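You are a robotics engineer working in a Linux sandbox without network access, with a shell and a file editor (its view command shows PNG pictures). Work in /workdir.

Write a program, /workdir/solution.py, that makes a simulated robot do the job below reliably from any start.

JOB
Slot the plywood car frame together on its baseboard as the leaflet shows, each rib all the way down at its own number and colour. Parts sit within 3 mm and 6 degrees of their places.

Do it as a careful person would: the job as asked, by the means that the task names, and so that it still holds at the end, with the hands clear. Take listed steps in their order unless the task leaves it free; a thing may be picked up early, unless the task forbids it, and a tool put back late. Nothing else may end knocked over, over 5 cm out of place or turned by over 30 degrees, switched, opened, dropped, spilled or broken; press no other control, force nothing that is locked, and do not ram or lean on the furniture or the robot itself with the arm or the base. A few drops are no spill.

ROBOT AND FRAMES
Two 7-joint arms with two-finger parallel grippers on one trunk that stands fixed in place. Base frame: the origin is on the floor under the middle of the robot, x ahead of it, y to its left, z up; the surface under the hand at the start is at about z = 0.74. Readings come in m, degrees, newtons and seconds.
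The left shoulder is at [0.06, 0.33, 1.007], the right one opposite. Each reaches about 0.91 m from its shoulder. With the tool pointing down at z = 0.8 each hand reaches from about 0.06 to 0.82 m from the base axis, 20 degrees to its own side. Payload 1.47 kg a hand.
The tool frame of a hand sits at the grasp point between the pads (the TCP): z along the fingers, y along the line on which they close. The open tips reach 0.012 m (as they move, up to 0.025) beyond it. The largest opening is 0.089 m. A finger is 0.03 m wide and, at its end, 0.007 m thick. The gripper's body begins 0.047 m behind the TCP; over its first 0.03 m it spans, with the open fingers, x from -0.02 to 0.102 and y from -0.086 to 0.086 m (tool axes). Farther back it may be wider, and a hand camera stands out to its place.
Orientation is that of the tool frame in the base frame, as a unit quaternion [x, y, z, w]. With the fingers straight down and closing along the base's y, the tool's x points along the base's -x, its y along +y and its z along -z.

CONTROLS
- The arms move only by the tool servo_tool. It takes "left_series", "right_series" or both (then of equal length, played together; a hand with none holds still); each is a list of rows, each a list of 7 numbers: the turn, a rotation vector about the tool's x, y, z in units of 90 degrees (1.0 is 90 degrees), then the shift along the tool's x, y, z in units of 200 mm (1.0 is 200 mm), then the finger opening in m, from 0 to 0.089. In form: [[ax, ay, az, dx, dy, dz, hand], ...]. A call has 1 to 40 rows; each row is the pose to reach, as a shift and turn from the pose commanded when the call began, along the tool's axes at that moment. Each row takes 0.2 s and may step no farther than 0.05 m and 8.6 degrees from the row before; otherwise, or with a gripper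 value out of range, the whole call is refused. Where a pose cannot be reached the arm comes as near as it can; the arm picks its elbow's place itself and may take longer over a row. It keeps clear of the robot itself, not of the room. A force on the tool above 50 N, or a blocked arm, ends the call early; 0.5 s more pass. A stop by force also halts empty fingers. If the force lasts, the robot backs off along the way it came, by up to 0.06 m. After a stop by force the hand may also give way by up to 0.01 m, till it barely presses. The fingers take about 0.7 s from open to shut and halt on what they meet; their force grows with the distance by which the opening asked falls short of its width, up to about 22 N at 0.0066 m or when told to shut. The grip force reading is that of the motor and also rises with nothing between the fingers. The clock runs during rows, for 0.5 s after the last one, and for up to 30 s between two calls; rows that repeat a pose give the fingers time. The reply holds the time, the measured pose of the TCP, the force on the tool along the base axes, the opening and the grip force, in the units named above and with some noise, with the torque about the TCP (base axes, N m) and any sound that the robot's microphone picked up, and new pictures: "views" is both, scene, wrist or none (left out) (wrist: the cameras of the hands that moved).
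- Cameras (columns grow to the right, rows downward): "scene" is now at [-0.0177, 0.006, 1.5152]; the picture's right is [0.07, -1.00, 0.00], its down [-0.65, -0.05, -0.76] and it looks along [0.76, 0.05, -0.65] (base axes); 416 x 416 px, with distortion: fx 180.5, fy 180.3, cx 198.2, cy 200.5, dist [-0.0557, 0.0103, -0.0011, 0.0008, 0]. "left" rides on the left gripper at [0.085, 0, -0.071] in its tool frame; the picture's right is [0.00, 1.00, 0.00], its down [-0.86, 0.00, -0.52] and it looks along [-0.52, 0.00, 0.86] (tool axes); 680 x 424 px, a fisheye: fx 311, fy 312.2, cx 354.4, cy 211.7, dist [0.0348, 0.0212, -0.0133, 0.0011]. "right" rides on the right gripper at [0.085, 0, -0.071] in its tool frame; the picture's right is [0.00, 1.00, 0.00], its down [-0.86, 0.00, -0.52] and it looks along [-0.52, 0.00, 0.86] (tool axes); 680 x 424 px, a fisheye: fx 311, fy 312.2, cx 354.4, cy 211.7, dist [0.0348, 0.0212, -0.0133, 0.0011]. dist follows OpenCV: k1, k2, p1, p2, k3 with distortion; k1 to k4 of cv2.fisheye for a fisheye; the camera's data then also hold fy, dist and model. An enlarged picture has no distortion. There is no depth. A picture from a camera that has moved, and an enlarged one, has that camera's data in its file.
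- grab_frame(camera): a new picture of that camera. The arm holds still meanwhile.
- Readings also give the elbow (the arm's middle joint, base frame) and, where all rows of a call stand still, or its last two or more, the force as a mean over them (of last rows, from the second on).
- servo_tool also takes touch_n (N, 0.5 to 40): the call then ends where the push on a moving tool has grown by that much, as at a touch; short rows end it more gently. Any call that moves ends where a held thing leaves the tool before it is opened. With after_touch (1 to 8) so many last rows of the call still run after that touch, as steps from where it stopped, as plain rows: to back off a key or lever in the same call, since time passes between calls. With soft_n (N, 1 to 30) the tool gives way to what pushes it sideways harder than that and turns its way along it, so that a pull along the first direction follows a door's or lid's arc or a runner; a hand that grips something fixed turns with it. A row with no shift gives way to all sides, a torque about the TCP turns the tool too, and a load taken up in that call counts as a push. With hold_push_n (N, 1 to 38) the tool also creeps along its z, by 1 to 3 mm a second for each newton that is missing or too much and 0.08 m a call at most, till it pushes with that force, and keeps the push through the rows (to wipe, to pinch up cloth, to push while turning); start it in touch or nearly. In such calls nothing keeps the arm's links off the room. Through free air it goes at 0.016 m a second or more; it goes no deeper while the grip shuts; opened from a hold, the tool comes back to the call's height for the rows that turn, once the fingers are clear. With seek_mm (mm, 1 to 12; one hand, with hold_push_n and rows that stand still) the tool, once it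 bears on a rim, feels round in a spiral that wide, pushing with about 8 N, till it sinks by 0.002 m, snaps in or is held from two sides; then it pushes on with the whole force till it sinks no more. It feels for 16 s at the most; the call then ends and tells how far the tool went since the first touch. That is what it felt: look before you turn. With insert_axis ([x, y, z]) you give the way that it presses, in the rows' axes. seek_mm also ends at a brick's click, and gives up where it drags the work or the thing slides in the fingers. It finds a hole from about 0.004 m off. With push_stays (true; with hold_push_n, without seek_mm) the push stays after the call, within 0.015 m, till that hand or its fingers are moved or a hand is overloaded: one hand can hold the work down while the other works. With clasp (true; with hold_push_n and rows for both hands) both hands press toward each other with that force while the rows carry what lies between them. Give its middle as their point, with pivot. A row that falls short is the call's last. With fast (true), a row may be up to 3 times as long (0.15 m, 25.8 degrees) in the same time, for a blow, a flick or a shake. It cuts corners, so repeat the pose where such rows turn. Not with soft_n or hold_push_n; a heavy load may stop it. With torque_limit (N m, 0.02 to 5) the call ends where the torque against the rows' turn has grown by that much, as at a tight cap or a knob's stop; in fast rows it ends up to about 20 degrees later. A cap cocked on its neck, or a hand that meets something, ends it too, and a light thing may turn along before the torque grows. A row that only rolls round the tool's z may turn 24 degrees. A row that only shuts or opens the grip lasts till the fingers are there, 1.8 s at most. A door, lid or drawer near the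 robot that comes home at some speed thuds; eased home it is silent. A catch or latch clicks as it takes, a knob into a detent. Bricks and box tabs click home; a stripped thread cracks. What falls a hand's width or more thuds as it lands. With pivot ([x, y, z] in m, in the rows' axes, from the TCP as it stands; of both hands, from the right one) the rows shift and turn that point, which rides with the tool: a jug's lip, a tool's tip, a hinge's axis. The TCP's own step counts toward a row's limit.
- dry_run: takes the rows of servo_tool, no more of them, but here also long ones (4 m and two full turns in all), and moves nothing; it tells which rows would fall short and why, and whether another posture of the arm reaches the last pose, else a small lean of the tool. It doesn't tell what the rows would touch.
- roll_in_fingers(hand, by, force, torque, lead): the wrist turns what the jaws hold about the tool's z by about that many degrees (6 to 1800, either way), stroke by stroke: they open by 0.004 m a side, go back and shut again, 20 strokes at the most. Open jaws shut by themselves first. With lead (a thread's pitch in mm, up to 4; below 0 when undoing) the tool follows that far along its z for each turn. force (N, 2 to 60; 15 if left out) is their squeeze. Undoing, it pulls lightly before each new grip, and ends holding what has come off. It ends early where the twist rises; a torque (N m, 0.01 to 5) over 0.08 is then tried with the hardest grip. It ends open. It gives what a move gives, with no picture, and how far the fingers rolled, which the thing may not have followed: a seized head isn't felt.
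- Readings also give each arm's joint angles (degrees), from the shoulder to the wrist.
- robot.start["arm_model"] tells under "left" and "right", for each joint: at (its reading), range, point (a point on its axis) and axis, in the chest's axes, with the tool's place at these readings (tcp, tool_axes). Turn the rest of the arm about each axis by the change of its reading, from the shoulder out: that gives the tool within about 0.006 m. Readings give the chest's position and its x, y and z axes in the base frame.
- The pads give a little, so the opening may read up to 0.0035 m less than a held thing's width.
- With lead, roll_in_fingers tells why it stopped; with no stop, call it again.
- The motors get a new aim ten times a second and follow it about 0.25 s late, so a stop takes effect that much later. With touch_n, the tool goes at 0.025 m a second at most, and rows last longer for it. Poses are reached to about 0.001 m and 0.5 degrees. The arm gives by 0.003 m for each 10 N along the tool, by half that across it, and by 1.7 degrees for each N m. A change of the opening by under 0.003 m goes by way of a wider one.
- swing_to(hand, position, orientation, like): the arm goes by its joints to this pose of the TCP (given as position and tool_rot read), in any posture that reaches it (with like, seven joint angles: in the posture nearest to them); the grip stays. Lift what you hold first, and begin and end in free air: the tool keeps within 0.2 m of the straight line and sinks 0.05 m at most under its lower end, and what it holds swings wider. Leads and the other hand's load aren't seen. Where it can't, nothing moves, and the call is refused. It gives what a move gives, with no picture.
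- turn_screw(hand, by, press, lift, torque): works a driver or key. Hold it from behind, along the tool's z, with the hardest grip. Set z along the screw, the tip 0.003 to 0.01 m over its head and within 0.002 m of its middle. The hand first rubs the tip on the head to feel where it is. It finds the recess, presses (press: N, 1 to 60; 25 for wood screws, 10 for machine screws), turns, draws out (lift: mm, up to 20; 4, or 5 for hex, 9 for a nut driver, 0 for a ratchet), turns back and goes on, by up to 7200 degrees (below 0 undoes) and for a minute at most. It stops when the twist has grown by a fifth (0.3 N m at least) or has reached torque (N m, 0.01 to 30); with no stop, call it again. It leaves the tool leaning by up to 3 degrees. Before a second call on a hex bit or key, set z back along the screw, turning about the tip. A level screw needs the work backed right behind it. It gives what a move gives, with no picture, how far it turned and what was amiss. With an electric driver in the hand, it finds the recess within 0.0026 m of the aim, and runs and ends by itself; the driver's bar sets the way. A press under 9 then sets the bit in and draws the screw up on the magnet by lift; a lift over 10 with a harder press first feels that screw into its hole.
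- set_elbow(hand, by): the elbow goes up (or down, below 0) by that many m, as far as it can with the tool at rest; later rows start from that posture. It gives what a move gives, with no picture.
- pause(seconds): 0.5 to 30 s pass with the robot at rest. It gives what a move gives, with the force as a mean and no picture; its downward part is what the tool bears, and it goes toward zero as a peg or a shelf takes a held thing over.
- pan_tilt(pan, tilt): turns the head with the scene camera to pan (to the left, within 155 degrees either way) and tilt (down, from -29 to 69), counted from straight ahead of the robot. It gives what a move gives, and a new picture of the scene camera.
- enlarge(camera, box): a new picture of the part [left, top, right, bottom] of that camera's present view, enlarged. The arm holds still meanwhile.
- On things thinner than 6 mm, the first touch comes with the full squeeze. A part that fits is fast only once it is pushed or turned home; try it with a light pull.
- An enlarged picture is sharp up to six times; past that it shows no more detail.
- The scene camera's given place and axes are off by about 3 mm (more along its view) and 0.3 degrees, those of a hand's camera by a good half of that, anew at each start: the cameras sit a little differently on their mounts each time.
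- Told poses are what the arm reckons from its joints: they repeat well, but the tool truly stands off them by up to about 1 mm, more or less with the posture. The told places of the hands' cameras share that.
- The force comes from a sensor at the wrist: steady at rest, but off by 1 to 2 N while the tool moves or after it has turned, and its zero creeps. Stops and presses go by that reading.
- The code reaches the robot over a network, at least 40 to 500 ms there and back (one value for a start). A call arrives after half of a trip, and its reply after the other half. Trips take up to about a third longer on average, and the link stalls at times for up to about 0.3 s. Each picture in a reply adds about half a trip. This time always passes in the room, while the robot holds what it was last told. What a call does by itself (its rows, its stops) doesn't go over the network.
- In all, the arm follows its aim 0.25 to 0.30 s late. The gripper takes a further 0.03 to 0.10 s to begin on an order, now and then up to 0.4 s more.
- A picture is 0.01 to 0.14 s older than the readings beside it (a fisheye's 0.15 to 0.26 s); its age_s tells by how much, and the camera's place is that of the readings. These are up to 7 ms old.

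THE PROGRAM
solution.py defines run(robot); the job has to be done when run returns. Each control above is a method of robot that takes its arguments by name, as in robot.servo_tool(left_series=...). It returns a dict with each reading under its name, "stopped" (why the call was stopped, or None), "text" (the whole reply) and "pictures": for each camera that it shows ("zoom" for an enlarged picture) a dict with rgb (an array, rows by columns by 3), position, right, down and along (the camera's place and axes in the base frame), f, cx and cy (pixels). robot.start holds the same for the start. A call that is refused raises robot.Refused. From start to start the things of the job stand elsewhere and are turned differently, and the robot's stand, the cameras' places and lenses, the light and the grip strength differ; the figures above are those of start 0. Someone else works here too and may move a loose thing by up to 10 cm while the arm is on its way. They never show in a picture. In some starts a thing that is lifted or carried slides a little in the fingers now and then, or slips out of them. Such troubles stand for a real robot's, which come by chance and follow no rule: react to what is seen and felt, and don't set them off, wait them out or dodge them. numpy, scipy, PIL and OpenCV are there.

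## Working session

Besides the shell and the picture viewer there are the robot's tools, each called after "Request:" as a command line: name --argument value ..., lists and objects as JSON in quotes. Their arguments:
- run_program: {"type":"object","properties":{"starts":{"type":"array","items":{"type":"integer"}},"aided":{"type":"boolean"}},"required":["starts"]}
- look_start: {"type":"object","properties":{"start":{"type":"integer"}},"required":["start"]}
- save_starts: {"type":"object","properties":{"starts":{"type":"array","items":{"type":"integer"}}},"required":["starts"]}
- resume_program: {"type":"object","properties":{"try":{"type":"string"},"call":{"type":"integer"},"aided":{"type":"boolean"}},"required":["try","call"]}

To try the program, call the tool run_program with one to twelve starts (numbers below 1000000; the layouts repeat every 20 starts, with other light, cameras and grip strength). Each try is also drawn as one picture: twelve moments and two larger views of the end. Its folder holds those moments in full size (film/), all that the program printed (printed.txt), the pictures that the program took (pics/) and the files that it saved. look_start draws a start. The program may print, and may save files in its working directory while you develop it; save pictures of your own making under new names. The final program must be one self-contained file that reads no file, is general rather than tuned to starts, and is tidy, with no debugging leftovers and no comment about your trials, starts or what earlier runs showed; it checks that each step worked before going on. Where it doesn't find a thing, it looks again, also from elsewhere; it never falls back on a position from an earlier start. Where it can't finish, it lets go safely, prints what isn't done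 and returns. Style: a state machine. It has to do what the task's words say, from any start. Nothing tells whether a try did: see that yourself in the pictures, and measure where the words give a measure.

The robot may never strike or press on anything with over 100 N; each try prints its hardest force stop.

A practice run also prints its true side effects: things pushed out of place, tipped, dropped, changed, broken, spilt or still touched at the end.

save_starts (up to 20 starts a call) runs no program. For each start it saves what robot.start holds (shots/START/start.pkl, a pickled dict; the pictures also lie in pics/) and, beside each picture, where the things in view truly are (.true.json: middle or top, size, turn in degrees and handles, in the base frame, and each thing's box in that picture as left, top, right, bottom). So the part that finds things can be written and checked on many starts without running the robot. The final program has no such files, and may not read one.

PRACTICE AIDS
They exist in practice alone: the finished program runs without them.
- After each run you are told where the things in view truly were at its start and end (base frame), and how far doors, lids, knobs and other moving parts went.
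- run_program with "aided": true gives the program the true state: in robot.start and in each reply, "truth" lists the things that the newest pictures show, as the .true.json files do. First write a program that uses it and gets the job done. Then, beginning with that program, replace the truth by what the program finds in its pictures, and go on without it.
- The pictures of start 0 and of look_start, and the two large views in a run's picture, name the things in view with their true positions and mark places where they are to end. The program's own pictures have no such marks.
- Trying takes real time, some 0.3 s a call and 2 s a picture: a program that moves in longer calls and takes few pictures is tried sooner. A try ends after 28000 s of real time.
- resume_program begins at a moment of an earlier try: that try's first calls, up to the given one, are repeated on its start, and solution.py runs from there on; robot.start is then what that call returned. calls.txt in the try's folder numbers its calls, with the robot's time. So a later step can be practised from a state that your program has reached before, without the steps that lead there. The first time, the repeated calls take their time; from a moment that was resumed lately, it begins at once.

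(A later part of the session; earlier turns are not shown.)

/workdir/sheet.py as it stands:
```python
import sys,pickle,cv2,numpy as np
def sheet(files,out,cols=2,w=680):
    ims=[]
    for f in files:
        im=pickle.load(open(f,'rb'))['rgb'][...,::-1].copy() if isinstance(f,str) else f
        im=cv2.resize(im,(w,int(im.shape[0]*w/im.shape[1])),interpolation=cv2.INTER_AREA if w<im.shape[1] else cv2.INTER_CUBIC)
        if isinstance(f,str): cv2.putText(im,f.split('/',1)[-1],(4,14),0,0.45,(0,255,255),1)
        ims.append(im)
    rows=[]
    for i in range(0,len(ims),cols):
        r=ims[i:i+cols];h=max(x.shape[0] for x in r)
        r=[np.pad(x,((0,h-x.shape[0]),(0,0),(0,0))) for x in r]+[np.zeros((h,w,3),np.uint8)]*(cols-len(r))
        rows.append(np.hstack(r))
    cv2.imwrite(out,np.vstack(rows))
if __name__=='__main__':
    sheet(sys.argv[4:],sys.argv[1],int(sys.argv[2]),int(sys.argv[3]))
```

Request:
run_program --starts '[80,81,82,83,84,85,86,87,88,89,90,93]' --aided true

```text
start 80: the program ran to its end; ended at 554 s after 305 calls; force stops 0; side effects: none; picture: runs/029_start80/film.png
truly, at the start (base frame, m): side profile middle [0.753, 0.295, 0.803], turned -90.0 degrees; side profile middle [0.753, -0.085, 0.803], turned -90.0 degrees; red taped rib middle [0.635, 0.395, 0.775], turned 0.0 degrees; orange taped rib middle [0.635, -0.23, 0.78], turned 0.0 degrees; yellow taped rib middle [0.635, -0.14, 0.784], turned 0.0 degrees; green taped rib middle [0.635, 0.485, 0.796], turned 0.0 degrees; teal taped rib middle [0.635, -0.185, 0.8], turned 0.0 degrees; blue taped rib middle [0.635, 0.35, 0.797], turned 0.0 degrees; purple taped rib middle [0.635, -0.275, 0.789], turned 0.0 degrees; black taped rib middle [0.635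, 0.44, 0.784], turned 0.0 degrees; grooved baseboard middle [0.6, 0.105, 0.762], turned -90.0 degrees; frame board middle [0.635, 0.105, 0.752], turned -90.0 degrees
truly, at the end (base frame, m): side profile middle [0.566, 0.106, 0.815], turned -90.0 degrees; side profile middle [0.634, 0.106, 0.815], turned -90.0 degrees; red taped rib middle [0.601, -0.034, 0.795], turned 0.0 degrees; orange taped rib middle [0.6, 0.006, 0.8], turned 0.0 degrees; yellow taped rib middle [0.6, 0.046, 0.804], turned 0.0 degrees; green taped rib middle [0.6, 0.085, 0.816], turned 0.0 degrees; teal taped rib middle [0.6, 0.126, 0.82], turned 0.0 degrees; blue taped rib middle [0.601, 0.166, 0.817], turned 0.0 degrees; purple taped rib middle [0.601, 0.206, 0.809], turned 0.0 degrees; black taped rib middle [0.601, 0.246, 0.804], turned 0.0 degrees; grooved baseboard middle [0.6, 0.105, 0.762], turned -90.0 degrees; frame board middle [0.635, 0.105, 0.752], turned -90.0 degrees
The frame is complete.

start 81: the program ran to its end; ended at 471 s after 324 calls; force stops 0; side effects: none; picture: runs/029_start81/film.png
truly, at the start (base frame, m): side profile middle [0.603, 0.345, 0.803], turned -90.0 degrees; side profile middle [0.603, -0.035, 0.803], turned -90.0 degrees; red taped rib middle [0.485, 0.445, 0.775], turned 0.0 degrees; orange taped rib middle [0.485, -0.18, 0.78], turned 0.0 degrees; yellow taped rib middle [0.485, -0.09, 0.784], turned 0.0 degrees; green taped rib middle [0.485, 0.535, 0.796], turned 0.0 degrees; teal taped rib middle [0.485, -0.135, 0.8], turned 0.0 degrees; blue taped rib middle [0.485, 0.4, 0.797], turned 0.0 degrees; purple taped rib middle [0.485, -0.225, 0.789], turned 0.0 degrees; black taped rib middle [0.485,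 0.49, 0.784], turned 0.0 degrees; grooved baseboard middle [0.45, 0.155, 0.762], turned -90.0 degrees; frame board middle [0.485, 0.155, 0.752], turned -90.0 degrees; frame leaflet middle [0.774, 0.248, 0.873], turned -91.0 degrees
truly, at the end (base frame, m): side profile middle [0.416, 0.155, 0.815], turned -90.0 degrees; side profile middle [0.484, 0.155, 0.815], turned -90.0 degrees; red taped rib middle [0.449, 0.015, 0.795], turned 0.0 degrees; orange taped rib middle [0.449, 0.055, 0.8], turned 0.0 degrees; yellow taped rib middle [0.449, 0.095, 0.804], turned 0.0 degrees; green taped rib middle [0.449, 0.135, 0.816], turned 0.0 degrees; teal taped rib middle [0.45, 0.175, 0.82], turned 0.0 degrees; blue taped rib middle [0.45, 0.215, 0.817], turned 0.0 degrees; purple taped rib middle [0.45, 0.255, 0.809], turned 0.0 degrees; black taped rib middle [0.45, 0.295, 0.804], turned 0.0 degrees; frame leaflet middle [0.774, 0.248, 0.873], turned -91.0 degrees; grooved baseboard middle [0.45, 0.155, 0.762], turned -90.0 degrees; frame board middle [0.485, 0.155, 0.752], turned -90.0 degrees
The frame is complete.

start 82: the program ran to its end; ended at 736 s after 395 calls; force stops 0; side effects: none; picture: runs/029_start82/film.png
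truly, at the start (base frame, m): side profile middle [0.703, 0.345, 0.803], turned -90.0 degrees; side profile middle [0.703, -0.035, 0.803], turned -90.0 degrees; red taped rib middle [0.585, 0.445, 0.775], turned 0.0 degrees; orange taped rib middle [0.585, -0.18, 0.78], turned 0.0 degrees; yellow taped rib middle [0.585, -0.09, 0.784], turned 0.0 degrees; green taped rib middle [0.585, 0.535, 0.796], turned 0.0 degrees; teal taped rib middle [0.585, -0.135, 0.8], turned 0.0 degrees; blue taped rib middle [0.585, 0.4, 0.797], turned 0.0 degrees; purple taped rib middle [0.585, -0.225, 0.789], turned 0.0 degrees; black taped rib middle [0.585, 0.49, 0.784], turned 0.0 degrees; grooved baseboard middle [0.55, 0.155, 0.762], turned -90.0 degrees; frame board middle [0.585, 0.155, 0.752], turned -90.0 degrees
truly, at the end (base frame, m): side profile middle [0.516, 0.155, 0.815], turned -90.0 degrees; side profile middle [0.584, 0.155, 0.815], turned -90.0 degrees; red taped rib middle [0.549, 0.015, 0.795], turned 0.0 degrees; orange taped rib middle [0.549, 0.055, 0.8], turned 0.0 degrees; yellow taped rib middle [0.549, 0.095, 0.804], turned 0.0 degrees; green taped rib middle [0.549, 0.135, 0.816], turned 0.0 degrees; teal taped rib middle [0.549, 0.175, 0.82], turned 0.0 degrees; blue taped rib middle [0.549, 0.215, 0.817], turned 0.0 degrees; purple taped rib middle [0.549, 0.255, 0.809], turned 0.0 degrees; black taped rib middle [0.55, 0.295, 0.804], turned 0.0 degrees; grooved baseboard middle [0.55, 0.155, 0.762], turned -90.0 degrees; frame board middle [0.585, 0.155, 0.752], turned -90.0 degrees
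   STOP 48 102.1 row 7 (left hand): the held thing left the tool; the comman
Trouble: the left arm was stopped on its way.
Trouble: the teal rib did not go into its slots.
   STOP 309 574.3 row 11 (right hand): the held thing left the tool; the comm
Trouble: the right arm was stopped on its way.
The frame is complete.

start 83: the program ran to its end; ended at 540 s after 303 calls; force stops 0; side effects: none; picture: runs/029_start83/film.png
truly, at the start (base frame, m): side profile middle [0.703, 0.195, 0.803], turned -90.0 degrees; side profile middle [0.703, -0.185, 0.803], turned -90.0 degrees; red taped rib middle [0.585, 0.295, 0.775], turned 0.0 degrees; orange taped rib middle [0.585, -0.33, 0.78], turned 0.0 degrees; yellow taped rib middle [0.585, -0.24, 0.784], turned 0.0 degrees; green taped rib middle [0.585, 0.385, 0.796], turned 0.0 degrees; teal taped rib middle [0.585, -0.285, 0.8], turned 0.0 degrees; blue taped rib middle [0.585, 0.25, 0.797], turned 0.0 degrees; purple taped rib middle [0.585, -0.375, 0.789], turned 0.0 degrees; black taped rib middle [0.585, 0.34, 0.784], turned 0.0 degrees; grooved baseboard middle [0.55, 0.005, 0.762], turned -90.0 degrees; frame board middle [0.585, 0.005, 0.752], turned -90.0 degrees
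truly, at the end (base frame, m): side profile middle [0.516, 0.005, 0.815], turned -90.0 degrees; side profile middle [0.584, 0.005, 0.815], turned -90.0 degrees; red taped rib middle [0.55, -0.135, 0.795], turned 0.0 degrees; orange taped rib middle [0.55, -0.095, 0.8], turned 0.0 degrees; yellow taped rib middle [0.55, -0.055, 0.804], turned 0.0 degrees; green taped rib middle [0.55, -0.015, 0.816], turned 0.0 degrees; teal taped rib middle [0.55, 0.025, 0.82], turned 0.0 degrees; blue taped rib middle [0.55, 0.065, 0.817], turned 0.0 degrees; purple taped rib middle [0.55, 0.105, 0.809], turned 0.0 degrees; black taped rib middle [0.55, 0.144, 0.804], turned 0.0 degrees; grooved baseboard middle [0.55, 0.005, 0.762], turned -90.0 degrees; frame board middle [0.585, 0.005, 0.752], turned -90.0 degrees
The frame is complete.

start 84: the program ran to its end; ended at 500 s after 320 calls; force stops 0; side effects: none; picture: runs/029_start84/film.png
truly, at the start (base frame, m): side profile middle [0.753, 0.345, 0.803], turned -90.0 degrees; side profile middle [0.753, -0.035, 0.803], turned -90.0 degrees; red taped rib middle [0.635, 0.445, 0.775], turned 0.0 degrees; orange taped rib middle [0.635, -0.18, 0.78], turned 0.0 degrees; yellow taped rib middle [0.635, -0.09, 0.784], turned 0.0 degrees; green taped rib middle [0.635, 0.535, 0.796], turned 0.0 degrees; teal taped rib middle [0.635, -0.135, 0.8], turned 0.0 degrees; blue taped rib middle [0.635, 0.4, 0.797], turned 0.0 degrees; purple taped rib middle [0.635, -0.225, 0.789], turned 0.0 degrees; black taped rib middle [0.635, 0.49, 0.784], turned 0.0 degrees; grooved baseboard middle [0.6, 0.155, 0.762], turned -90.0 degrees; frame board middle [0.635, 0.155, 0.752], turned -90.0 degrees
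truly, at the end (base frame, m): side profile middle [0.566, 0.155, 0.815], turned -90.0 degrees; side profile middle [0.634, 0.155, 0.815], turned -90.0 degrees; red taped rib middle [0.6, 0.015, 0.795], turned 0.0 degrees; orange taped rib middle [0.6, 0.055, 0.8], turned 0.0 degrees; yellow taped rib middle [0.6, 0.095, 0.804], turned 0.0 degrees; green taped rib middle [0.6, 0.135, 0.816], turned 0.0 degrees; teal taped rib middle [0.6, 0.175, 0.82], turned 0.0 degrees; blue taped rib middle [0.6, 0.215, 0.817], turned 0.0 degrees; purple taped rib middle [0.6, 0.255, 0.809], turned 0.0 degrees; black taped rib middle [0.6, 0.295, 0.804], turned 0.0 degrees; grooved baseboard middle [0.6, 0.155, 0.762], turned -90.0 degrees; frame board middle [0.635, 0.155, 0.752], turned -90.0 degrees
The frame is complete.

start 85: the program ran to its end; ended at 534 s after 332 calls; force stops 0; side effects: none; picture: runs/029_start85/film.png
truly, at the start (base frame, m): side profile middle [0.753, 0.245, 0.803], turned -90.0 degrees; side profile middle [0.753, -0.135, 0.803], turned -90.0 degrees; red taped rib middle [0.635, 0.345, 0.775], turned 0.0 degrees; orange taped rib middle [0.635, -0.28, 0.78], turned 0.0 degrees; yellow taped rib middle [0.635, -0.19, 0.784], turned 0.0 degrees; green taped rib middle [0.635, 0.435, 0.796], turned 0.0 degrees; teal taped rib middle [0.635, -0.235, 0.8], turned 0.0 degrees; blue taped rib middle [0.635, 0.3, 0.797], turned 0.0 degrees; purple taped rib middle [0.635, -0.325, 0.789], turned 0.0 degrees; black taped rib middle [0.635, 0.39, 0.784], turned 0.0 degrees; grooved baseboard middle [0.6, 0.055, 0.762], turned -90.0 degrees; frame board middle [0.635, 0.055, 0.752], turned -90.0 degrees
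truly, at the end (base frame, m): side profile middle [0.566, 0.054, 0.815], turned -90.0 degrees; side profile middle [0.634, 0.054, 0.815], turned -90.0 degrees; red taped rib middle [0.599, -0.085, 0.795], turned 0.0 degrees; orange taped rib middle [0.599, -0.046, 0.8], turned 0.0 degrees; yellow taped rib middle [0.599, -0.006, 0.804], turned 0.0 degrees; green taped rib middle [0.599, 0.035, 0.816], turned 0.0 degrees; teal taped rib middle [0.599, 0.074, 0.82], turned 0.0 degrees; blue taped rib middle [0.599, 0.114, 0.817], turned 0.0 degrees; purple taped rib middle [0.6, 0.155, 0.809], turned 0.0 degrees; black taped rib middle [0.6, 0.194, 0.804], turned 0.0 degrees; grooved baseboard middle [0.6, 0.055, 0.762], turned -90.0 degrees; frame board middle [0.635, 0.055, 0.752], turned -90.0 degrees
The frame is complete.

start 86: the program ran to its end; ended at 628 s after 368 calls; force stops 0; side effects: none; picture: runs/029_start86/film.png
truly, at the start (base frame, m): side profile middle [0.703, 0.195, 0.803], turned -90.0 degrees; side profile middle [0.703, -0.185, 0.803], turned -90.0 degrees; red taped rib middle [0.585, 0.295, 0.775], turned 0.0 degrees; orange taped rib middle [0.585, -0.33, 0.78], turned 0.0 degrees; yellow taped rib middle [0.585, -0.24, 0.784], turned 0.0 degrees; green taped rib middle [0.585, 0.385, 0.796], turned 0.0 degrees; teal taped rib middle [0.585, -0.285, 0.8], turned 0.0 degrees; blue taped rib middle [0.585, 0.25, 0.797], turned 0.0 degrees; purple taped rib middle [0.585, -0.375, 0.789], turned 0.0 degrees; black taped rib middle [0.585, 0.34, 0.784], turned 0.0 degrees; grooved baseboard middle [0.55, 0.005, 0.762], turned -90.0 degrees; frame board middle [0.585, 0.005, 0.752], turned -90.0 degrees
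truly, at the end (base frame, m): side profile middle [0.518, 0.005, 0.815], turned -90.0 degrees; side profile middle [0.584, 0.005, 0.815], turned -90.0 degrees; red taped rib middle [0.551, -0.135, 0.795], turned 0.0 degrees; orange taped rib middle [0.551, -0.095, 0.8], turned 0.0 degrees; yellow taped rib middle [0.551, -0.055, 0.804], turned 0.0 degrees; green taped rib middle [0.551, -0.015, 0.816], turned 0.0 degrees; teal taped rib middle [0.551, 0.025, 0.82], turned 0.0 degrees; blue taped rib middle [0.551, 0.065, 0.817], turned 0.0 degrees; purple taped rib middle [0.551, 0.105, 0.809], turned 0.0 degrees; black taped rib middle [0.55, 0.144, 0.804], turned 0.0 degrees; grooved baseboard middle [0.55, 0.005, 0.762], turned -90.0 degrees; frame board middle [0.585, 0.005, 0.752], turned -90.0 degrees
Trouble: the purple rib did not go into its slots.
The frame is complete.

start 87: the program ran to its end; ended at 484 s after 308 calls; force stops 0; side effects: none; picture: runs/029_start87/film.png
truly, at the start (base frame, m): side profile middle [0.753, 0.295, 0.803], turned -90.0 degrees; side profile middle [0.753, -0.085, 0.803], turned -90.0 degrees; red taped rib middle [0.635, 0.395, 0.775], turned 0.0 degrees; orange taped rib middle [0.635, -0.23, 0.78], turned 0.0 degrees; yellow taped rib middle [0.635, -0.14, 0.784], turned 0.0 degrees; green taped rib middle [0.635, 0.485, 0.796], turned 0.0 degrees; teal taped rib middle [0.635, -0.185, 0.8], turned 0.0 degrees; blue taped rib middle [0.635, 0.35, 0.797], turned 0.0 degrees; purple taped rib middle [0.635, -0.275, 0.789], turned 0.0 degrees; black taped rib middle [0.635, 0.44, 0.784], turned 0.0 degrees; grooved baseboard middle [0.6, 0.105, 0.762], turned -90.0 degrees
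truly, at the end (base frame, m): side profile middle [0.566, 0.105, 0.815], turned -90.0 degrees; side profile middle [0.634, 0.105, 0.815], turned -90.0 degrees; red taped rib middle [0.6, -0.035, 0.795], turned 0.0 degrees; orange taped rib middle [0.6, 0.005, 0.8], turned 0.0 degrees; yellow taped rib middle [0.6, 0.045, 0.804], turned 0.0 degrees; green taped rib middle [0.6, 0.085, 0.816], turned 0.0 degrees; teal taped rib middle [0.6, 0.125, 0.82], turned 0.0 degrees; blue taped rib middle [0.6, 0.164, 0.817], turned 0.0 degrees; purple taped rib middle [0.6, 0.205, 0.809], turned 0.0 degrees; black taped rib middle [0.599, 0.244, 0.804], turned 0.0 degrees; grooved baseboard middle [0.6, 0.105, 0.762], turned -90.0 degrees; frame board middle [0.635, 0.105, 0.752], turned -90.0 degrees
The frame is complete.

start 88: the program ran to its end; ended at 578 s after 353 calls; force stops 0; side effects: none; picture: runs/029_start88/film.png
truly, at the start (base frame, m): side profile middle [0.603, 0.245, 0.803], turned -90.0 degrees; side profile middle [0.603, -0.135, 0.803], turned -90.0 degrees; red taped rib middle [0.485, 0.345, 0.775], turned 0.0 degrees; orange taped rib middle [0.485, -0.28, 0.78], turned 0.0 degrees; yellow taped rib middle [0.485, -0.19, 0.784], turned 0.0 degrees; green taped rib middle [0.485, 0.435, 0.796], turned 0.0 degrees; teal taped rib middle [0.485, -0.235, 0.8], turned 0.0 degrees; blue taped rib middle [0.485, 0.3, 0.797], turned 0.0 degrees; purple taped rib middle [0.485, -0.325, 0.789], turned 0.0 degrees; black taped rib middle [0.485, 0.39, 0.784], turned 0.0 degrees; grooved baseboard middle [0.45, 0.055, 0.762], turned -90.0 degrees; frame board middle [0.485, 0.055, 0.752], turned -90.0 degrees
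truly, at the end (base frame, m): side profile middle [0.416, 0.055, 0.815], turned -90.0 degrees; side profile middle [0.484, 0.056, 0.815], turned -90.0 degrees; red taped rib middle [0.45, -0.085, 0.795], turned 0.0 degrees; orange taped rib middle [0.45, -0.045, 0.8], turned 0.0 degrees; yellow taped rib middle [0.45, -0.005, 0.804], turned 0.0 degrees; green taped rib middle [0.45, 0.035, 0.816], turned 0.0 degrees; teal taped rib middle [0.45, 0.076, 0.82], turned 0.0 degrees; blue taped rib middle [0.45, 0.116, 0.817], turned 0.0 degrees; purple taped rib middle [0.45, 0.156, 0.809], turned 0.0 degrees; black taped rib middle [0.451, 0.196, 0.804], turned 0.0 degrees; grooved baseboard middle [0.45, 0.055, 0.762], turned -90.0 degrees; frame board middle [0.485, 0.055, 0.752], turned -90.0 degrees
Trouble: the orange rib has slipped out of the fingers.
   STOP 132 219.8 row 1 (right hand): the held thing left the tool; the comma
The frame is complete.

start 89: the program ran to its end; ended at 496 s after 310 calls; force stops 0; side effects: none; picture: runs/029_start89/film.png
truly, at the start (base frame, m): side profile middle [0.653, 0.245, 0.803], turned -90.0 degrees; side profile middle [0.653, -0.135, 0.803], turned -90.0 degrees; red taped rib middle [0.535, 0.345, 0.775], turned 0.0 degrees; orange taped rib middle [0.535, -0.28, 0.78], turned 0.0 degrees; yellow taped rib middle [0.535, -0.19, 0.784], turned 0.0 degrees; green taped rib middle [0.535, 0.435, 0.796], turned 0.0 degrees; teal taped rib middle [0.535, -0.235, 0.8], turned 0.0 degrees; blue taped rib middle [0.535, 0.3, 0.797], turned 0.0 degrees; purple taped rib middle [0.535, -0.325, 0.789], turned 0.0 degrees; black taped rib middle [0.535, 0.39, 0.784], turned 0.0 degrees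; grooved baseboard middle [0.5, 0.055, 0.762], turned -90.0 degrees; frame board middle [0.535, 0.055, 0.752], turned -90.0 degrees
truly, at the end (base frame, m): side profile middle [0.466, 0.056, 0.815], turned -90.0 degrees; side profile middle [0.534, 0.056, 0.815], turned -90.0 degrees; red taped rib middle [0.5, -0.085, 0.795], turned 0.0 degrees; orange taped rib middle [0.5, -0.045, 0.8], turned 0.0 degrees; yellow taped rib middle [0.5, -0.005, 0.804], turned 0.0 degrees; green taped rib middle [0.5, 0.035, 0.816], turned 0.0 degrees; teal taped rib middle [0.5, 0.076, 0.82], turned 0.0 degrees; blue taped rib middle [0.499, 0.116, 0.817], turned 0.0 degrees; purple taped rib middle [0.499, 0.155, 0.809], turned 0.0 degrees; black taped rib middle [0.499, 0.196, 0.804], turned 0.0 degrees; grooved baseboard middle [0.5, 0.055, 0.762], turned -90.0 degrees; frame board middle [0.535, 0.055, 0.752], turned -90.0 degrees; frame leaflet middle [0.814, 0.119, 0.873], turned -93.0 degrees
The frame is complete.

start 90: the program ran to its end; ended at 610 s after 349 calls; force stops 0; side effects: none; picture: runs/029_start90/film.png
truly, at the start (base frame, m): side profile middle [0.703, 0.145, 0.803], turned -90.0 degrees; side profile middle [0.703, -0.235, 0.803], turned -90.0 degrees; red taped rib middle [0.585, 0.245, 0.775], turned 0.0 degrees; orange taped rib middle [0.585, -0.38, 0.78], turned 0.0 degrees; yellow taped rib middle [0.585, -0.29, 0.784], turned 0.0 degrees; green taped rib middle [0.585, 0.335, 0.796], turned 0.0 degrees; teal taped rib middle [0.585, -0.335, 0.8], turned 0.0 degrees; blue taped rib middle [0.585, 0.2, 0.797], turned 0.0 degrees; purple taped rib middle [0.585, -0.425, 0.789], turned 0.0 degrees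; black taped rib middle [0.585, 0.29, 0.784], turned 0.0 degrees; grooved baseboard middle [0.55, -0.045, 0.762], turned -90.0 degrees; frame board middle [0.585, -0.045, 0.752], turned -90.0 degrees
truly, at the end (base frame, m): side profile middle [0.517, -0.045, 0.815], turned -90.0 degrees; side profile middle [0.585, -0.045, 0.815], turned -90.0 degrees; red taped rib middle [0.551, -0.185, 0.795], turned 0.0 degrees; orange taped rib middle [0.551, -0.145, 0.8], turned 0.0 degrees; yellow taped rib middle [0.551, -0.105, 0.804], turned 0.0 degrees; green taped rib middle [0.551, -0.065, 0.816], turned 0.0 degrees; teal taped rib middle [0.551, -0.025, 0.82], turned 0.0 degrees; blue taped rib middle [0.551, 0.015, 0.817], turned 0.0 degrees; purple taped rib middle [0.55, 0.055, 0.809], turned 0.0 degrees; black taped rib middle [0.551, 0.095, 0.804], turned 0.0 degrees; grooved baseboard middle [0.55, -0.045, 0.762], turned -90.0 degrees; frame board middle [0.585, -0.045, 0.752], turned -90.0 degrees
The frame is complete.

start 93: the program ran to its end; ended at 1337 s after 530 calls; force stops 1, the hardest at 50 N; side effects: none; picture: runs/029_start93/film.png
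truly, at the start (base frame, m): side profile middle [0.703, 0.345, 0.803], turned -90.0 degrees; side profile middle [0.703, -0.035, 0.803], turned -90.0 degrees; red taped rib middle [0.585, 0.445, 0.775], turned 0.0 degrees; orange taped rib middle [0.585, -0.18, 0.78], turned 0.0 degrees; yellow taped rib middle [0.585, -0.09, 0.784], turned 0.0 degrees; green taped rib middle [0.585, 0.535, 0.796], turned 0.0 degrees; teal taped rib middle [0.585, -0.135, 0.8], turned 0.0 degrees; blue taped rib middle [0.585, 0.4, 0.797], turned 0.0 degrees; purple taped rib middle [0.585, -0.225, 0.789], turned 0.0 degrees; black taped rib middle [0.585, 0.49, 0.784], turned 0.0 degrees; grooved baseboard middle [0.55, 0.155, 0.762], turned -90.0 degrees
truly, at the end (base frame, m): side profile middle [0.517, 0.155, 0.815], turned -90.0 degrees; side profile middle [0.585, 0.156, 0.815], turned -90.0 degrees; red taped rib middle [0.55, 0.015, 0.795], turned 0.0 degrees; orange taped rib middle [0.55, 0.056, 0.8], turned 0.0 degrees; yellow taped rib middle [0.551, 0.096, 0.804], turned 0.0 degrees; green taped rib middle [0.522, 0.599, 0.751], turned 44.0 degrees; teal taped rib middle [0.585, -0.135, 0.8], turned 0.0 degrees; blue taped rib middle [0.585, 0.4, 0.797], turned 0.0 degrees; purple taped rib middle [0.585, -0.225, 0.789], turned 0.0 degrees; black taped rib middle [0.585, 0.49, 0.784], turned 0.0 degrees; grooved baseboard middle [0.55, 0.155, 0.762], turned -90.0 degrees; frame board middle [0.585, 0.155, 0.752], turned -90.0 degrees
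   STOP 164 276.1 row 3 (right hand): the held thing left the tool; the comma
Trouble: the right arm was stopped on its way.
Trouble: the green rib has slipped out of the fingers.
   STOP 217 375.9 row 1 (left hand): the held thing left the tool; the comman
   STOP 242 454.0 row 1 (left hand): the held thing left the tool; the comman
Trouble: the fingers did not close on the green rib.
   STOP 243 454.9 row 1 (left hand): the held thing left the tool; the comman
Trouble: the fingers did not close on the green rib.
Trouble: the fingers did not close on the green rib.
Trouble: the hand met something on its way to the green rib.
Trouble: the fingers did not close on the green rib.
Trouble: the fingers did not close on the green rib.
Trouble: the fingers did not close on the green rib.
   STOP 431 1046.8 row 1 (left hand): the force on the tool passed its limit a
Trouble: the fingers did not close on the green rib.
Trouble: the fingers did not close on the green rib.
Trouble: the hand met something on its way to the green rib.
Trouble: the hand met something on its way to the green rib.
Not finished, because too many tries have failed. Not in place: green rib, teal rib, blue rib, purple rib, black rib.
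```

```bash
cd /workdir && grep -n "green" runs/029_start93/dev.txt | cut -c1-190 | head -80
```

```text
7:   green rib [0.5 -0.1 -0.3 -0.1 0.0]
68:206-213 365s locate>grasp green l sh[0.81, 0.82] part[0.3 -0.3 0.4 -0.2 0.1]
69:213-215 372s grasp>lift green l sh[] w=6.0/6 at=-1,84 d=30 sc=0 lean=0 z=[-0.0 -0.0 -1.0]
70:215-216 375s lift>EXC green l sh[] w=0.0
71:Trouble: the green rib has slipped out of the fingers.
73:216-218 377s recover>search green l sh[]
74:218-232 395s search>locate green l sh[0.07, 0.8, 0.8, 0.8, 0.44, 0.38] part[0.6 -0.1 -0.2 0.2 -0.9]
75:232-239 434s locate>grasp green l sh[] part[0.8 -0.1 -0.0 0.2 -1.0]
77:239-242 454s grasp>EXC green l sh[] w=0.0/6 at=68,-13 d=8 sc=40 lean=150 z=[0.4 0.5 -0.8] RELAY
78:Trouble: the fingers did not close on the green rib.
80:242-245 458s recover>search green l sh[]
81:245-258 475s search>locate green l sh[0.05, 0.81, 0.81, 0.83, 0.48, 0.5] part[0.8 0.1 -0.8 0.4 -1.0]
82:258-265 517s locate>grasp green l sh[] part[0.7 0.1 -0.8 0.3 -1.2]
83:265-267 536s grasp>EXC green l sh[] w=0.0/58 at=-60,22 d=12 sc=0 lean=90 z=[0.0 -0.2 -1.0] RELAY
84:Trouble: the fingers did not close on the green rib.
85:267-270 542s recover>search green l sh[]
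86:270-285 562s search>locate green l sh[0.08, 0.83, 0.82, 0.83, 0.51, 0.41] part[0.6 -0.2 -0.4 0.0 -0.7]
87:285-292 605s locate>grasp green l sh[] part[0.6 -0.2 -0.4 0.0 -0.9]
88:292-295 625s grasp>EXC green l sh[] w=0.0/58 at=-60,22 d=9 sc=0 lean=90 z=[-0.0 -0.1 -1.0] RELAY
89:Trouble: the fingers did not close on the green rib.
90:295-298 629s recover>search green l sh[]
91:298-313 650s search>locate green l sh[0.08, 0.86, 0.87, 0.86, 0.51, 0.43] part[0.2 -0.4 -0.1 -0.4 -0.5]
92:313-319 686s locate>grasp green l sh[] part[0.2 -0.5 -0.4 -0.4 -0.1]
93:319-321 704s grasp>EXC green l sh[] w=75.2/58 at=-60,22 d=14 sc=0 lean=90 z=[-0.0 -0.1 -1.0] RELAY
94:Trouble: the hand met something on its way to the green rib.
95:321-324 709s recover>search green l sh[]
96:324-339 728s search>locate green l sh[0.12, 0.87, 0.87, 0.87, 0.53, 0.57] part[0.3 -0.4 -0.1 -0.5 -0.6]
97:339-347 774s locate>grasp green l sh[] part[0.2 -0.4 -0.1 -0.5 -0.6]
98:347-349 793s grasp>EXC green l sh[] w=0.0/58 at=-60,22 d=6 sc=0 lean=90 z=[-0.0 -0.1 -1.0] RELAY
99:Trouble: the fingers did not close on the green rib.
100:349-352 798s recover>search green l sh[]
101:352-367 818s search>locate green l sh[0.1, 0.86, 0.86, 0.86, 0.48, 0.44] part[0.2 -0.2 -0.6 -0.4 -0.4]
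102:367-373 855s locate>grasp green l sh[] part[0.2 -0.4 -1.0 -0.2 -0.3]
103:373-376 875s grasp>EXC green l sh[] w=0.0/58 at=60,22 d=14 sc=0 lean=90 z=[-0.0 -0.1 -1.0] RELAY
104:Trouble: the fingers did not close on the green rib.
105:376-379 880s recover>search green l sh[]
106:379-394 899s search>locate green l sh[0.14, 0.88, 0.88, 0.87, 0.51, 0.51] part[0.1 0.0 0.6 -0.4 -1.1]
107:394-402 945s locate>grasp green l sh[] part[-0.0 0.1 0.2 -0.4 -1.1]
108:402-404 964s grasp>EXC green l sh[] w=0.0/58 at=-60,22 d=7 sc=0 lean=90 z=[-0.0 -0.1 -1.0] RELAY
109:Trouble: the fingers did not close on the green rib.
110:404-407 969s recover>search green l sh[]
111:407-422 990s search>locate green l sh[0.09, 0.87, 0.87, 0.88, 0.55, 0.53] part[0.1 -0.2 -0.6 0.3 -0.9]
112:422-428 1026s locate>grasp green l sh[] part[0.1 -0.3 -0.7 0.3 -0.7]
114:428-431 1047s grasp>EXC green l sh[] w=0.0/58 at=-60,22 d=14 sc=0 lean=90 z=[-0.0 -0.1 -1.0] RELAY
115:Trouble: the fingers did not close on the green rib.
116:431-434 1052s recover>search green l sh[]
117:434-449 1071s search>locate green l sh[0.12, 0.89, 0.89, 0.89, 0.52, 0.54] part[0.5 0.1 -0.8 0.3 -1.2]
118:449-456 1111s locate>grasp green l sh[] part[0.5 0.2 -0.9 0.3 -1.2]
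119:456-459 1130s grasp>EXC green l sh[] w=0.0/58 at=-60,22 d=7 sc=0 lean=90 z=[-0.0 -0.1 -1.0] RELAY
120:Trouble: the fingers did not close on the green rib.
121:459-462 1135s recover>search green l sh[]
122:462-475 1151s search>locate green l sh[0.15, 0.91, 0.89, 0.9, 0.52, 0.45] part[0.4 -0.1 -1.1 -0.1 -0.8]
123:475-481 1187s locate>grasp green l sh[] part[0.4 -0.3 -1.3 -0.1 -0.4]
124:481-483 1206s grasp>EXC green l sh[] w=75.2/58 at=-60,22 d=14 sc=0 lean=90 z=[-0.0 -0.1 -1.0] RELAY
125:Trouble: the hand met something on its way to the green rib.
126:483-486 1210s recover>search green l sh[]
127:486-501 1229s search>locate green l sh[0.06, 0.9, 0.9, 0.9, 0.6, 0.53] part[0.4 -0.2 -0.9 -0.1 -0.6]
128:501-508 1270s locate>grasp green l sh[] part[0.6 -0.3 -0.5 -0.2 -0.3]
129:508-510 1288s grasp>EXC green l sh[] w=75.2/58 at=-60,22 d=14 sc=0 lean=90 z=[-0.0 -0.1 -1.0] RELAY
130:Trouble: the hand met something on its way to the green rib.
131:510-513 1292s recover>search green l sh[]
132:513-528 1311s search>locate green l sh[0.06, 0.9, 0.9, 0.89, 0.48, 0.43] part[0.4 -0.2 -0.9 -0.1 -0.6]
133:528-528 1311s locate>EXC green l sh[] part[0.4 -0.2 -0.9 -0.1 -0.6]
134:Not finished, because too many tries have failed. Not in place: green rib, teal rib, blue rib, purple rib, black rib.
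135:528-530 1337s give_up>None green l sh[]
```

```bash
cd /workdir && grep -v "^   " runs/029_start86/dev.txt | grep -E "verify|Trouble|insert|straighten|inspect" | cut -c1-220; echo; grep -E "teal" runs/029_start82/dev.txt | cut -c1-220; cat sp.py nt.py
```

```text
46-54 110s align>insert first l sh[0.97, 0.93, 0.96, 0.92] part[-1.0 -0.3 -0.6 -0.1 0.1] board[-1.1 -0.9 0.1 -0.0 0.0]
54-55 114s insert>release first l sh[] short=1.6 F=[-0.4  1.  -1.1]
55-57 117s release>verify first l sh[]
57-61 120s verify>locate first l sh[0.93, 0.89] part[-1.3 -0.7 -0.5 -0.3 0.3] board[-1.4 -0.9 0.4 -0.0 0.0] prof[0.0 -0.0 -0.0] seat[-1.0 -0.1 -0.3][-0.2 -0.3 -0.2]
76-84 156s align>insert second r sh[0.91, 0.9, 0.89, 0.94, 0.88, 0.92] part[-0.7 -1.4 -0.3 0.3 0.2] board[0.2 1.0 -0.3 0.2 0.0] prof[-0.3 -0.3 -0.1]
84-85 160s insert>release second r sh[] short=0.1 F=[-0.3  0.3  0.4]
85-87 163s release>verify second r sh[]
87-91 166s verify>locate second r sh[0.92, 0.68, 0.91] part[0.7 0.7 -0.7 0.1 0.1] board[0.2 0.1 0.5 0.1 0.0] prof[-0.2 0.2 0.0] seat[-0.6 0.6 -0.7][0.1 -0.0 -0.0]
104-112 201s align>insert red l sh[0.69, 0.81, 0.96, 0.79, 0.76, 0.77] part[1.3 -0.4 0.0 -0.0 -0.8] board[-1.0 -0.1 -0.1 0.1 0.0] prof[-0.1 0.2 -0.3]
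112-113 208s insert>release red l sh[] short=0.4 F=[0.  0.1 0. ]
113-115 211s release>verify red l sh[]
115-119 214s verify>locate red l sh[0.94, 0.87, 0.82, 0.81] part[-0.6 -0.5 -0.1 0.3 0.2] board[-0.9 -0.1 -0.2 0.1 0.0] prof[-0.0 0.2 -0.2] seat[0.1 0.7 -0.4][0.1 -0.2 0.2]
131-139 247s align>insert orange r sh[0.79, 0.77, 0.95, 0.8, 0.81, 0.74] part[0.1 0.9 -0.5 0.3 -0.8] board[0.3 1.0 -0.2 0.2 0.0] prof[-0.1 0.3 -0.2]
139-140 254s insert>release orange r sh[] short=0.1 F=[-0.4 -0.1  0.7]
140-142 257s release>verify orange r sh[]
142-146 260s verify>locate orange r sh[0.97, 0.74, 0.66, 0.67] part[-0.4 0.4 -0.0 0.6 0.3] board[-0.0 0.7 0.0 0.2 0.0] prof[0.0 0.3 -0.1] seat[0.4 0.8 -0.5][0.1 -0.3 0.4]
157-165 290s align>insert yellow r sh[0.86, 0.83, 0.96, 0.81, 0.84, 0.75] part[0.6 0.9 -0.3 -0.6 0.3] board[0.4 1.1 -0.3 0.2 0.0] prof[-0.0 0.1 -0.2]
165-166 298s insert>release yellow r sh[] short=0.2 F=[-0.1 -0.1  0.9]
166-168 302s release>verify yellow r sh[]
168-172 304s verify>locate yellow r sh[0.95, 0.73, 0.68, 0.64] part[-0.3 0.6 -0.2 -0.3 0.2] board[0.2 1.0 -0.1 0.2 0.0] prof[0.0 0.5 -0.3] seat[0.5 0.6 -0.7][0.1 -0.2 0.4]
183-191 336s align>insert green l sh[0.83, 0.85, 0.95, 0.86, 0.84, 0.88] part[-1.2 0.4 0.7 0.1 -0.5] board[-1.0 0.3 -0.2 0.1 0.0] prof[0.1 0.1 -0.1]
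191-193 346s insert>release green l sh[] short=0.5 F=[0.  0.2 0.5]
193-195 349s release>verify green l sh[]
195-199 352s verify>locate green l sh[0.94, 0.83, 0.83, 0.72] part[-1.2 -0.1 -0.3 0.3 0.3] board[-0.6 0.2 -0.3 0.1 0.0] prof[0.2 -0.4 -0.0] seat[0.6 -0.3 -0.5][0.0 -0.3 0.2]
211-215 379s align>insert teal r sh[0.95, 0.82, 0.87, 0.91] part[-1.6 1.5 3.3 -0.1 0.4] board[0.1 1.4 0.2 0.2 0.0] prof[0.2 -0.4 -0.3]
215-217 390s insert>release teal r sh[] short=0.3 F=[-1.  -0.2 -0.1]
217-219 393s release>verify teal r sh[]
219-223 396s verify>grasp teal r sh[0.96, 0.7, 0.76, 0.61] part[-0.1 1.5 -0.8 0.3 0.1] board[0.4 1.3 -0.2 0.2 0.0] prof[2.2 -0.3 -0.2] seat[0.7 0.3 -0.6][0.1 -0.1 0.1]
224-230 407s locate>verify teal l sh[] part[-1.1 0.1 -0.5 0.3 0.2]
230-234 410s verify>grasp teal l sh[0.95, 0.79, 0.76, 0.76] part[-1.0 0.3 -0.2 0.1 0.2] board[-0.8 0.2 -0.1 0.1 0.0] prof[2.3 -0.5 -0.1] seat[0.9 0.0 -0.1][-0.1 -0.1 0.1]
234-237 418s grasp>straighten teal l sh[] w=5.9/6 at=1,91 d=30 sc=0 lean=0 z=[0.0 0.0 -1.0]
237-242 422s straighten>release teal l sh[0.95, 0.83, 0.82, 0.95, 0.76, 0.76] prof[-0.1 -0.3 -0.2]
242-244 425s release>verify teal l sh[]
244-248 428s verify>locate teal l sh[0.94, 0.73, 0.76, 0.67] part[-0.8 -0.0 -0.3 0.4 0.2] board[-0.7 0.2 -0.2 0.1 0.0] prof[0.1 -0.6 -0.0] seat[0.0 -0.1 -0.1][0.1 -0.1 0.3]
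258-266 456s align>insert blue l sh[0.78, 0.82, 0.97, 0.79, 0.75, 0.8] part[-0.9 0.3 1.1 0.1 -0.4] board[-0.8 0.2 -0.1 0.1 0.0] prof[0.0 -0.6 -0.1]
266-268 467s insert>release blue l sh[] short=0.8 F=[-0.8  0.3  0.3]
268-270 470s release>verify blue l sh[]
270-274 473s verify>locate blue l sh[0.94, 0.65, 0.65, 0.71] part[-1.3 -0.1 -0.7 0.3 0.3] board[-0.7 0.1 -0.1 0.1 0.0] prof[0.2 -0.6 -0.0] seat[0.7 -0.2 -0.5][0.1 -0.2 0.2]
285-293 504s align>insert purple r sh[0.7, 0.76, 0.96, 0.6, 0.71, 0.82] part[-0.2 1.6 0.3 -0.1 -0.6] board[0.4 1.2 -0.4 0.2 0.0] prof[0.2 -0.5 -0.1]
293-295 514s insert>EXC purple r sh[] short=88.2 F=[ 0.  -0.3 -0.5]
Trouble: the purple rib did not go into its slots.
295-296 515s recover>inspect purple r sh[]
296-302 522s inspect>carry purple r sh[0.18, 0.85, 0.2, 0.16, 0.26, 0.15] part[-0.1 1.6 0.9 0.2 -0.1]
305-313 538s align>insert purple r sh[0.66, 0.76, 0.96, 0.61, 0.71, 0.81] part[0.3 0.8 2.4 -0.1 -0.7] board[0.6 1.4 -0.3 0.2 0.0] prof[0.2 -0.6 -0.1]
313-314 547s insert>release purple r sh[] short=1.2 F=[0.  0.2 0.3]
314-316 550s release>verify purple r sh[]
316-320 553s verify>locate purple r sh[0.96, 0.61, 0.66, 0.54] part[-0.6 1.5 -0.3 0.2 0.2] board[0.3 1.3 -0.1 0.2 0.0] prof[0.2 -0.4 -0.0] seat[0.4 0.3 -0.6][0.1 0.1 -0.0]
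332-340 586s align>insert black l sh[0.62, 0.85, 0.95, 0.51, 0.62, 0.81] part[-1.5 0.1 0.8 0.1 0.6] board[-0.7 0.0 -0.1 0.1 0.0] prof[0.2 -0.4 -0.1]
340-341 593s insert>release black l sh[] short=0.6 F=[-0.5 -0.3  0.3]
341-343 596s release>verify black l sh[]
343-347 599s verify>grasp black l sh[0.93, 0.69, 0.61, 0.79] part[-0.9 -0.4 -0.2 0.1 0.2] board[-0.6 0.2 -0.1 0.1 0.0] prof[2.2 -0.7 -0.1] seat[0.8 -0.6 -0.1][0.1 0.1 0.1]
347-350 608s grasp>straighten black l sh[] w=5.9/6 at=1,58 d=30 sc=1 lean=1 z=[0.0 0.0 -1.0]
350-361 618s straighten>release black l sh[0.94, 0.29, 0.56, 0.94, 0.14, 0.63] prof[0.0 -0.3 0.0]
361-363 622s release>verify black l sh[]
363-367 625s verify>finish black l sh[0.94, 0.64, 0.67, 0.79] part[-0.7 0.4 -0.2 0.2 0.2] board[-0.6 0.2 -0.1 0.1 0.0] prof[0.6 -0.7 0.0] seat[0.0 -0.7 -0.1][0.1 0.1 0.1]

   teal rib [-0.1 -0.3 -0.9 0.0 0.0]
231-238 437s locate>grasp teal r sh[0.75, 0.74] part[-0.6 -0.9 -0.1 -0.0 0.2]
238-240 443s grasp>lift teal r sh[] w=6.0/6 at=-0,90 d=30 sc=0 lean=15 z=[0.3 0.0 -1.0]
240-241 446s lift>carry teal r sh[] w=6.0
241-242 449s carry>align teal r sh[] w=6.0
242-246 453s align>insert teal r sh[0.91, 0.75, 0.78, 0.75] part[3.7 -1.6 -2.6 -0.1 -0.5] board[-0.0 -0.4 -0.2 0.1 0.0] prof[-0.2 0.0 -0.2]
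246-248 464s insert>EXC teal r sh[] short=106.3 F=[-0.2  0.4 -0.3]
Trouble: the teal rib did not go into its slots.
248-249 465s recover>inspect teal r sh[]
249-255 472s inspect>carry teal r sh[0.18, 0.88, 0.15, 0.14, 0.16, 0.09] part[0.2 -0.2 0.2 0.2 -0.1]
255-258 479s carry>align teal r sh[] w=6.0
258-262 483s align>insert teal r sh[0.92, 0.76, 0.74, 0.78] part[0.9 -1.5 0.3 0.2 0.2] board[-0.2 -0.5 -0.3 0.1 0.0] prof[-0.0 -0.1 -0.3]
262-264 494s insert>release teal r sh[] short=-0.9 F=[-1.7 -1.7  5.9]
264-266 497s release>verify teal r sh[]
The teal rib is in its place.
266-270 500s verify>locate teal r sh[0.95, 0.67, 0.65, 0.6] part[-0.6 -0.3 -1.2 0.3 0.5] board[-0.1 -0.3 -0.5 0.2 0.0] prof[-0.2 -0.4 -0.2] seat[-0.8 0.1 -0.7][0.1 0.5 0.1]
"""sheet of logged pictures: run:call,call,..."""
from rp import *
ims=[]
for a in sys.argv[1:]:
    run,ks=a.split(':');st,log=loadlog(run)
    for k in map(int,ks.split(',')):
        k=min(i for i in range(k-1,len(log)) if log[i][2].get('pictures'));im=list(log[k][2]['pictures'].values())[0]['rgb'][...,::-1].copy()
        cv2.putText(im,f'{run[-2:]}:{k+1}',(5,20),0,.7,(0,255,255),2);ims.append(im)
sheet(ims,'v/a.png',min(3,len(ims)),620)
"""scene from a run's notes: job_at(run, index or call)"""
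from rp import *
import gzip
def notes(run): return pickle.load(gzip.open(f'/workdir/runs/{run}/notes.pkl.gz'))
def job_at(run,call,cache={}):
    s=[n for n in notes(run) if n['n']<=call][-1];k=int(run.split('start')[1])%20
    if k not in cache: cache[k]=pickle.load(open(f'/workdir/shots/{k}/start.pkl','rb'))
    r=R.__new__(R);r.start=cache[k];j=m.Job(r);P={p.name:p for p in j.todo};j.board.pose=s['board'];j.todo=[]
    for n,q in s['todo'].items(): P[n].pose=q;j.todo.append(P[n])
    for n,q in s['done'].items(): j.done.append(m.Seated(P[n],j.board));j.done[-1].on_board=q
    for a in j.arms: a.kinematics.middle=j.board.pose[1,3]
    j.holders=[m.Body(m.block(*m.HOLDER_MM),p) for p in s['holders']];return j
def desc(j,pl):
    if pl is None: return 'NONE'
    g=pl.grip;T=pl.place@g.entry
    s=f"{pl.arm.side[0]} w{g.width*1e3:.0f} d{g.depth*1e3:.0f} sc{m.gap(g.tool,g.entry)[1]:.0f} at{np.round(g.tool[[0,2],3]*1e3).astype(int).tolist()} z{np.round(T[:3,2],1).tolist()}"
    if pl.relay: r=pl.relay;s+=f" RELAY {np.degrees(np.arccos(g.tool[:3,2]@(r.turn@r.grip.tool)[:3,2])):.0f}"
    return s
def shove_debug(j):
    import math;MM=.001;P=m.Planner(j);part=j.part
    for q in range(4):
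        way=m.level(0,0,0,m.yaw_of(part.pose)+q*math.pi/2)[:3,0]
        pen=[round(1e3*min(min(o.distance(b.skin).min(),b.distance(o.skin).min()) for o in P.obstacles),1) for b in (m.Body(part.shape,m.raised(m.moved(part.pose,way*d*MM),2*MM)) for d in range(0,71,10))]
        print('  ',way,np.array(pen),[sum(1 for _ in P.pushers(way,d)) for d in (.03,.06)])
```

```bash
cd /workdir && python sp.py 029_start93:220,226,232,236,239,262 && sed -n 1,60p rp.py
```

```text
import pickle,numpy as np,importlib.util,os,sys,cv2,copy
from sheet import sheet
sp=importlib.util.spec_from_file_location('s','/workdir/solution.py');m=importlib.util.module_from_spec(sp);sp.loader.exec_module(m)
np.set_printoptions(precision=2,suppress=True,linewidth=200)
class End(BaseException):pass
def loadlog(run):
    import gzip,glob
    st,log=pickle.load(gzip.open(f'/workdir/runs/{run}/log.pkl.gz','rb'))
    fs=sorted((f for f in glob.glob(f'/workdir/runs/{run}/pics/*.png')),key=lambda f:int(os.path.basename(f).split('_')[0]))
    for n,p in st['pictures'].items(): f0=f'/workdir/runs/{run}/pics/000_{n}.png';im=cv2.imread(f0) if os.path.exists(f0) else None;p['rgb']=np.full((416,416,3),128,np.uint8) if im is None else im[...,::-1].copy()
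    fs=[f for f in fs if '/000_' not in f]
    for _,_,r in log:
        for n,p in r.get('pictures',{}).items():
            f=fs.pop(0);assert f.endswith(n+'.png'),(f,n);p['rgb']=cv2.imread(f)[...,::-1].copy()
    return st,log
class R:
    replay=1
    class Refused(Exception):pass
    def __init__(s,run,upto): s.start,s.log=loadlog(run);s.k=0;s.upto=upto
    def __getattr__(s,n):
        def call(**kw):
            if s.k>=min(s.upto,len(s.log)): raise End
            if s.log[s.k][0]!=n: print('DIVERGED',s.k+1,n,s.log[s.k][0]);raise End
            s.k+=1;r=dict(s.log[s.k-1][2]);r['pictures']={k:dict(v) for k,v in r.get('pictures',{}).items()};return r
        return call
def replay(run,upto=10**6,show=True):
    J=[];H=m.__dict__.get("HOOK");m.HOOK=lambda j,s:(J.append(j),H and H(j,s));os.chdir('/tmp');m.__dict__.pop('print',None)
    try: m.run(R(run,upto))
    except End: pass
    os.chdir('/workdir')
    if show: print(open('/tmp/dev.txt').read())
    return J[0]
def view_at(log,k,job):
    """View of call number k (1-based) with the hands where they were."""
    last=[r for _,_,r in log[:k] if 'left_position' in r][-1]
    for a in job.arms: a.read(last)
    (n,p),=log[k-1][2]['pictures'].items()
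    cam=copy.copy(job.head_camera) if n in('zoom','scene') else job.arms[n=='right'].camera
    return m.View(p,cam,job.arms[0].bodies()+job.arms[1].bodies() if n in('zoom','scene') else job.arms[n=='right'].hand()+job.arms[n!='right'].bodies())
def draw(view,outlines=None,s=2,crop=False):
    im=cv2.resize(view.data['rgb'][...,::-1],None,fx=s,fy=s,interpolation=cv2.INTER_CUBIC);P=[]
    for o in m.fit.outlines if outlines is None else outlines:
        if o.view is not view: continue
        px=o.linearise()[0];e,sc,_=o.misfit();P.append(px)
        for q,ee,w,k in zip(px,e,o.weight,sc):
            c=(0,0,255) if w==0 else (0,255,0) if abs(ee)<max(.9,k*.0005) else (255,0,255)
            cv2.circle(im,(int(round((q[0]+.5)*s*16-8)),int(round((q[1]+.5)*s*16-8))),18,c,-1,cv2.LINE_AA,4)
    if crop and P:
        P=np.vstack(P)*s;c=(P.min(0)+P.max(0))/2;h=max(100,np.ptp(P,axis=0).max()/2+30)
        im=cv2.getRectSubPix(im,(int(2*h),int(2*h)),tuple(map(float,c)))
    return im
def pics(run): 
    return [(k+1,list(r['pictures'])[0]) for k,(n,_,r) in enumerate(loadlog(run)[1]) if r.get('pictures')]
def true_pose(job,log,k,name):
    for _,_,r in log[:k][::-1]:
        c=[e for e in r.get('truth',[]) if e['name'].startswith(name)]
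        if c: return [m.level(*e['centre'][:2],e['foot_top_z'][0],np.radians(e['yaw'])) for e in c]
if __name__=='__main__': replay(sys.argv[1],int(sys.argv[2]) if len(sys.argv)>2 else 10**6)
```

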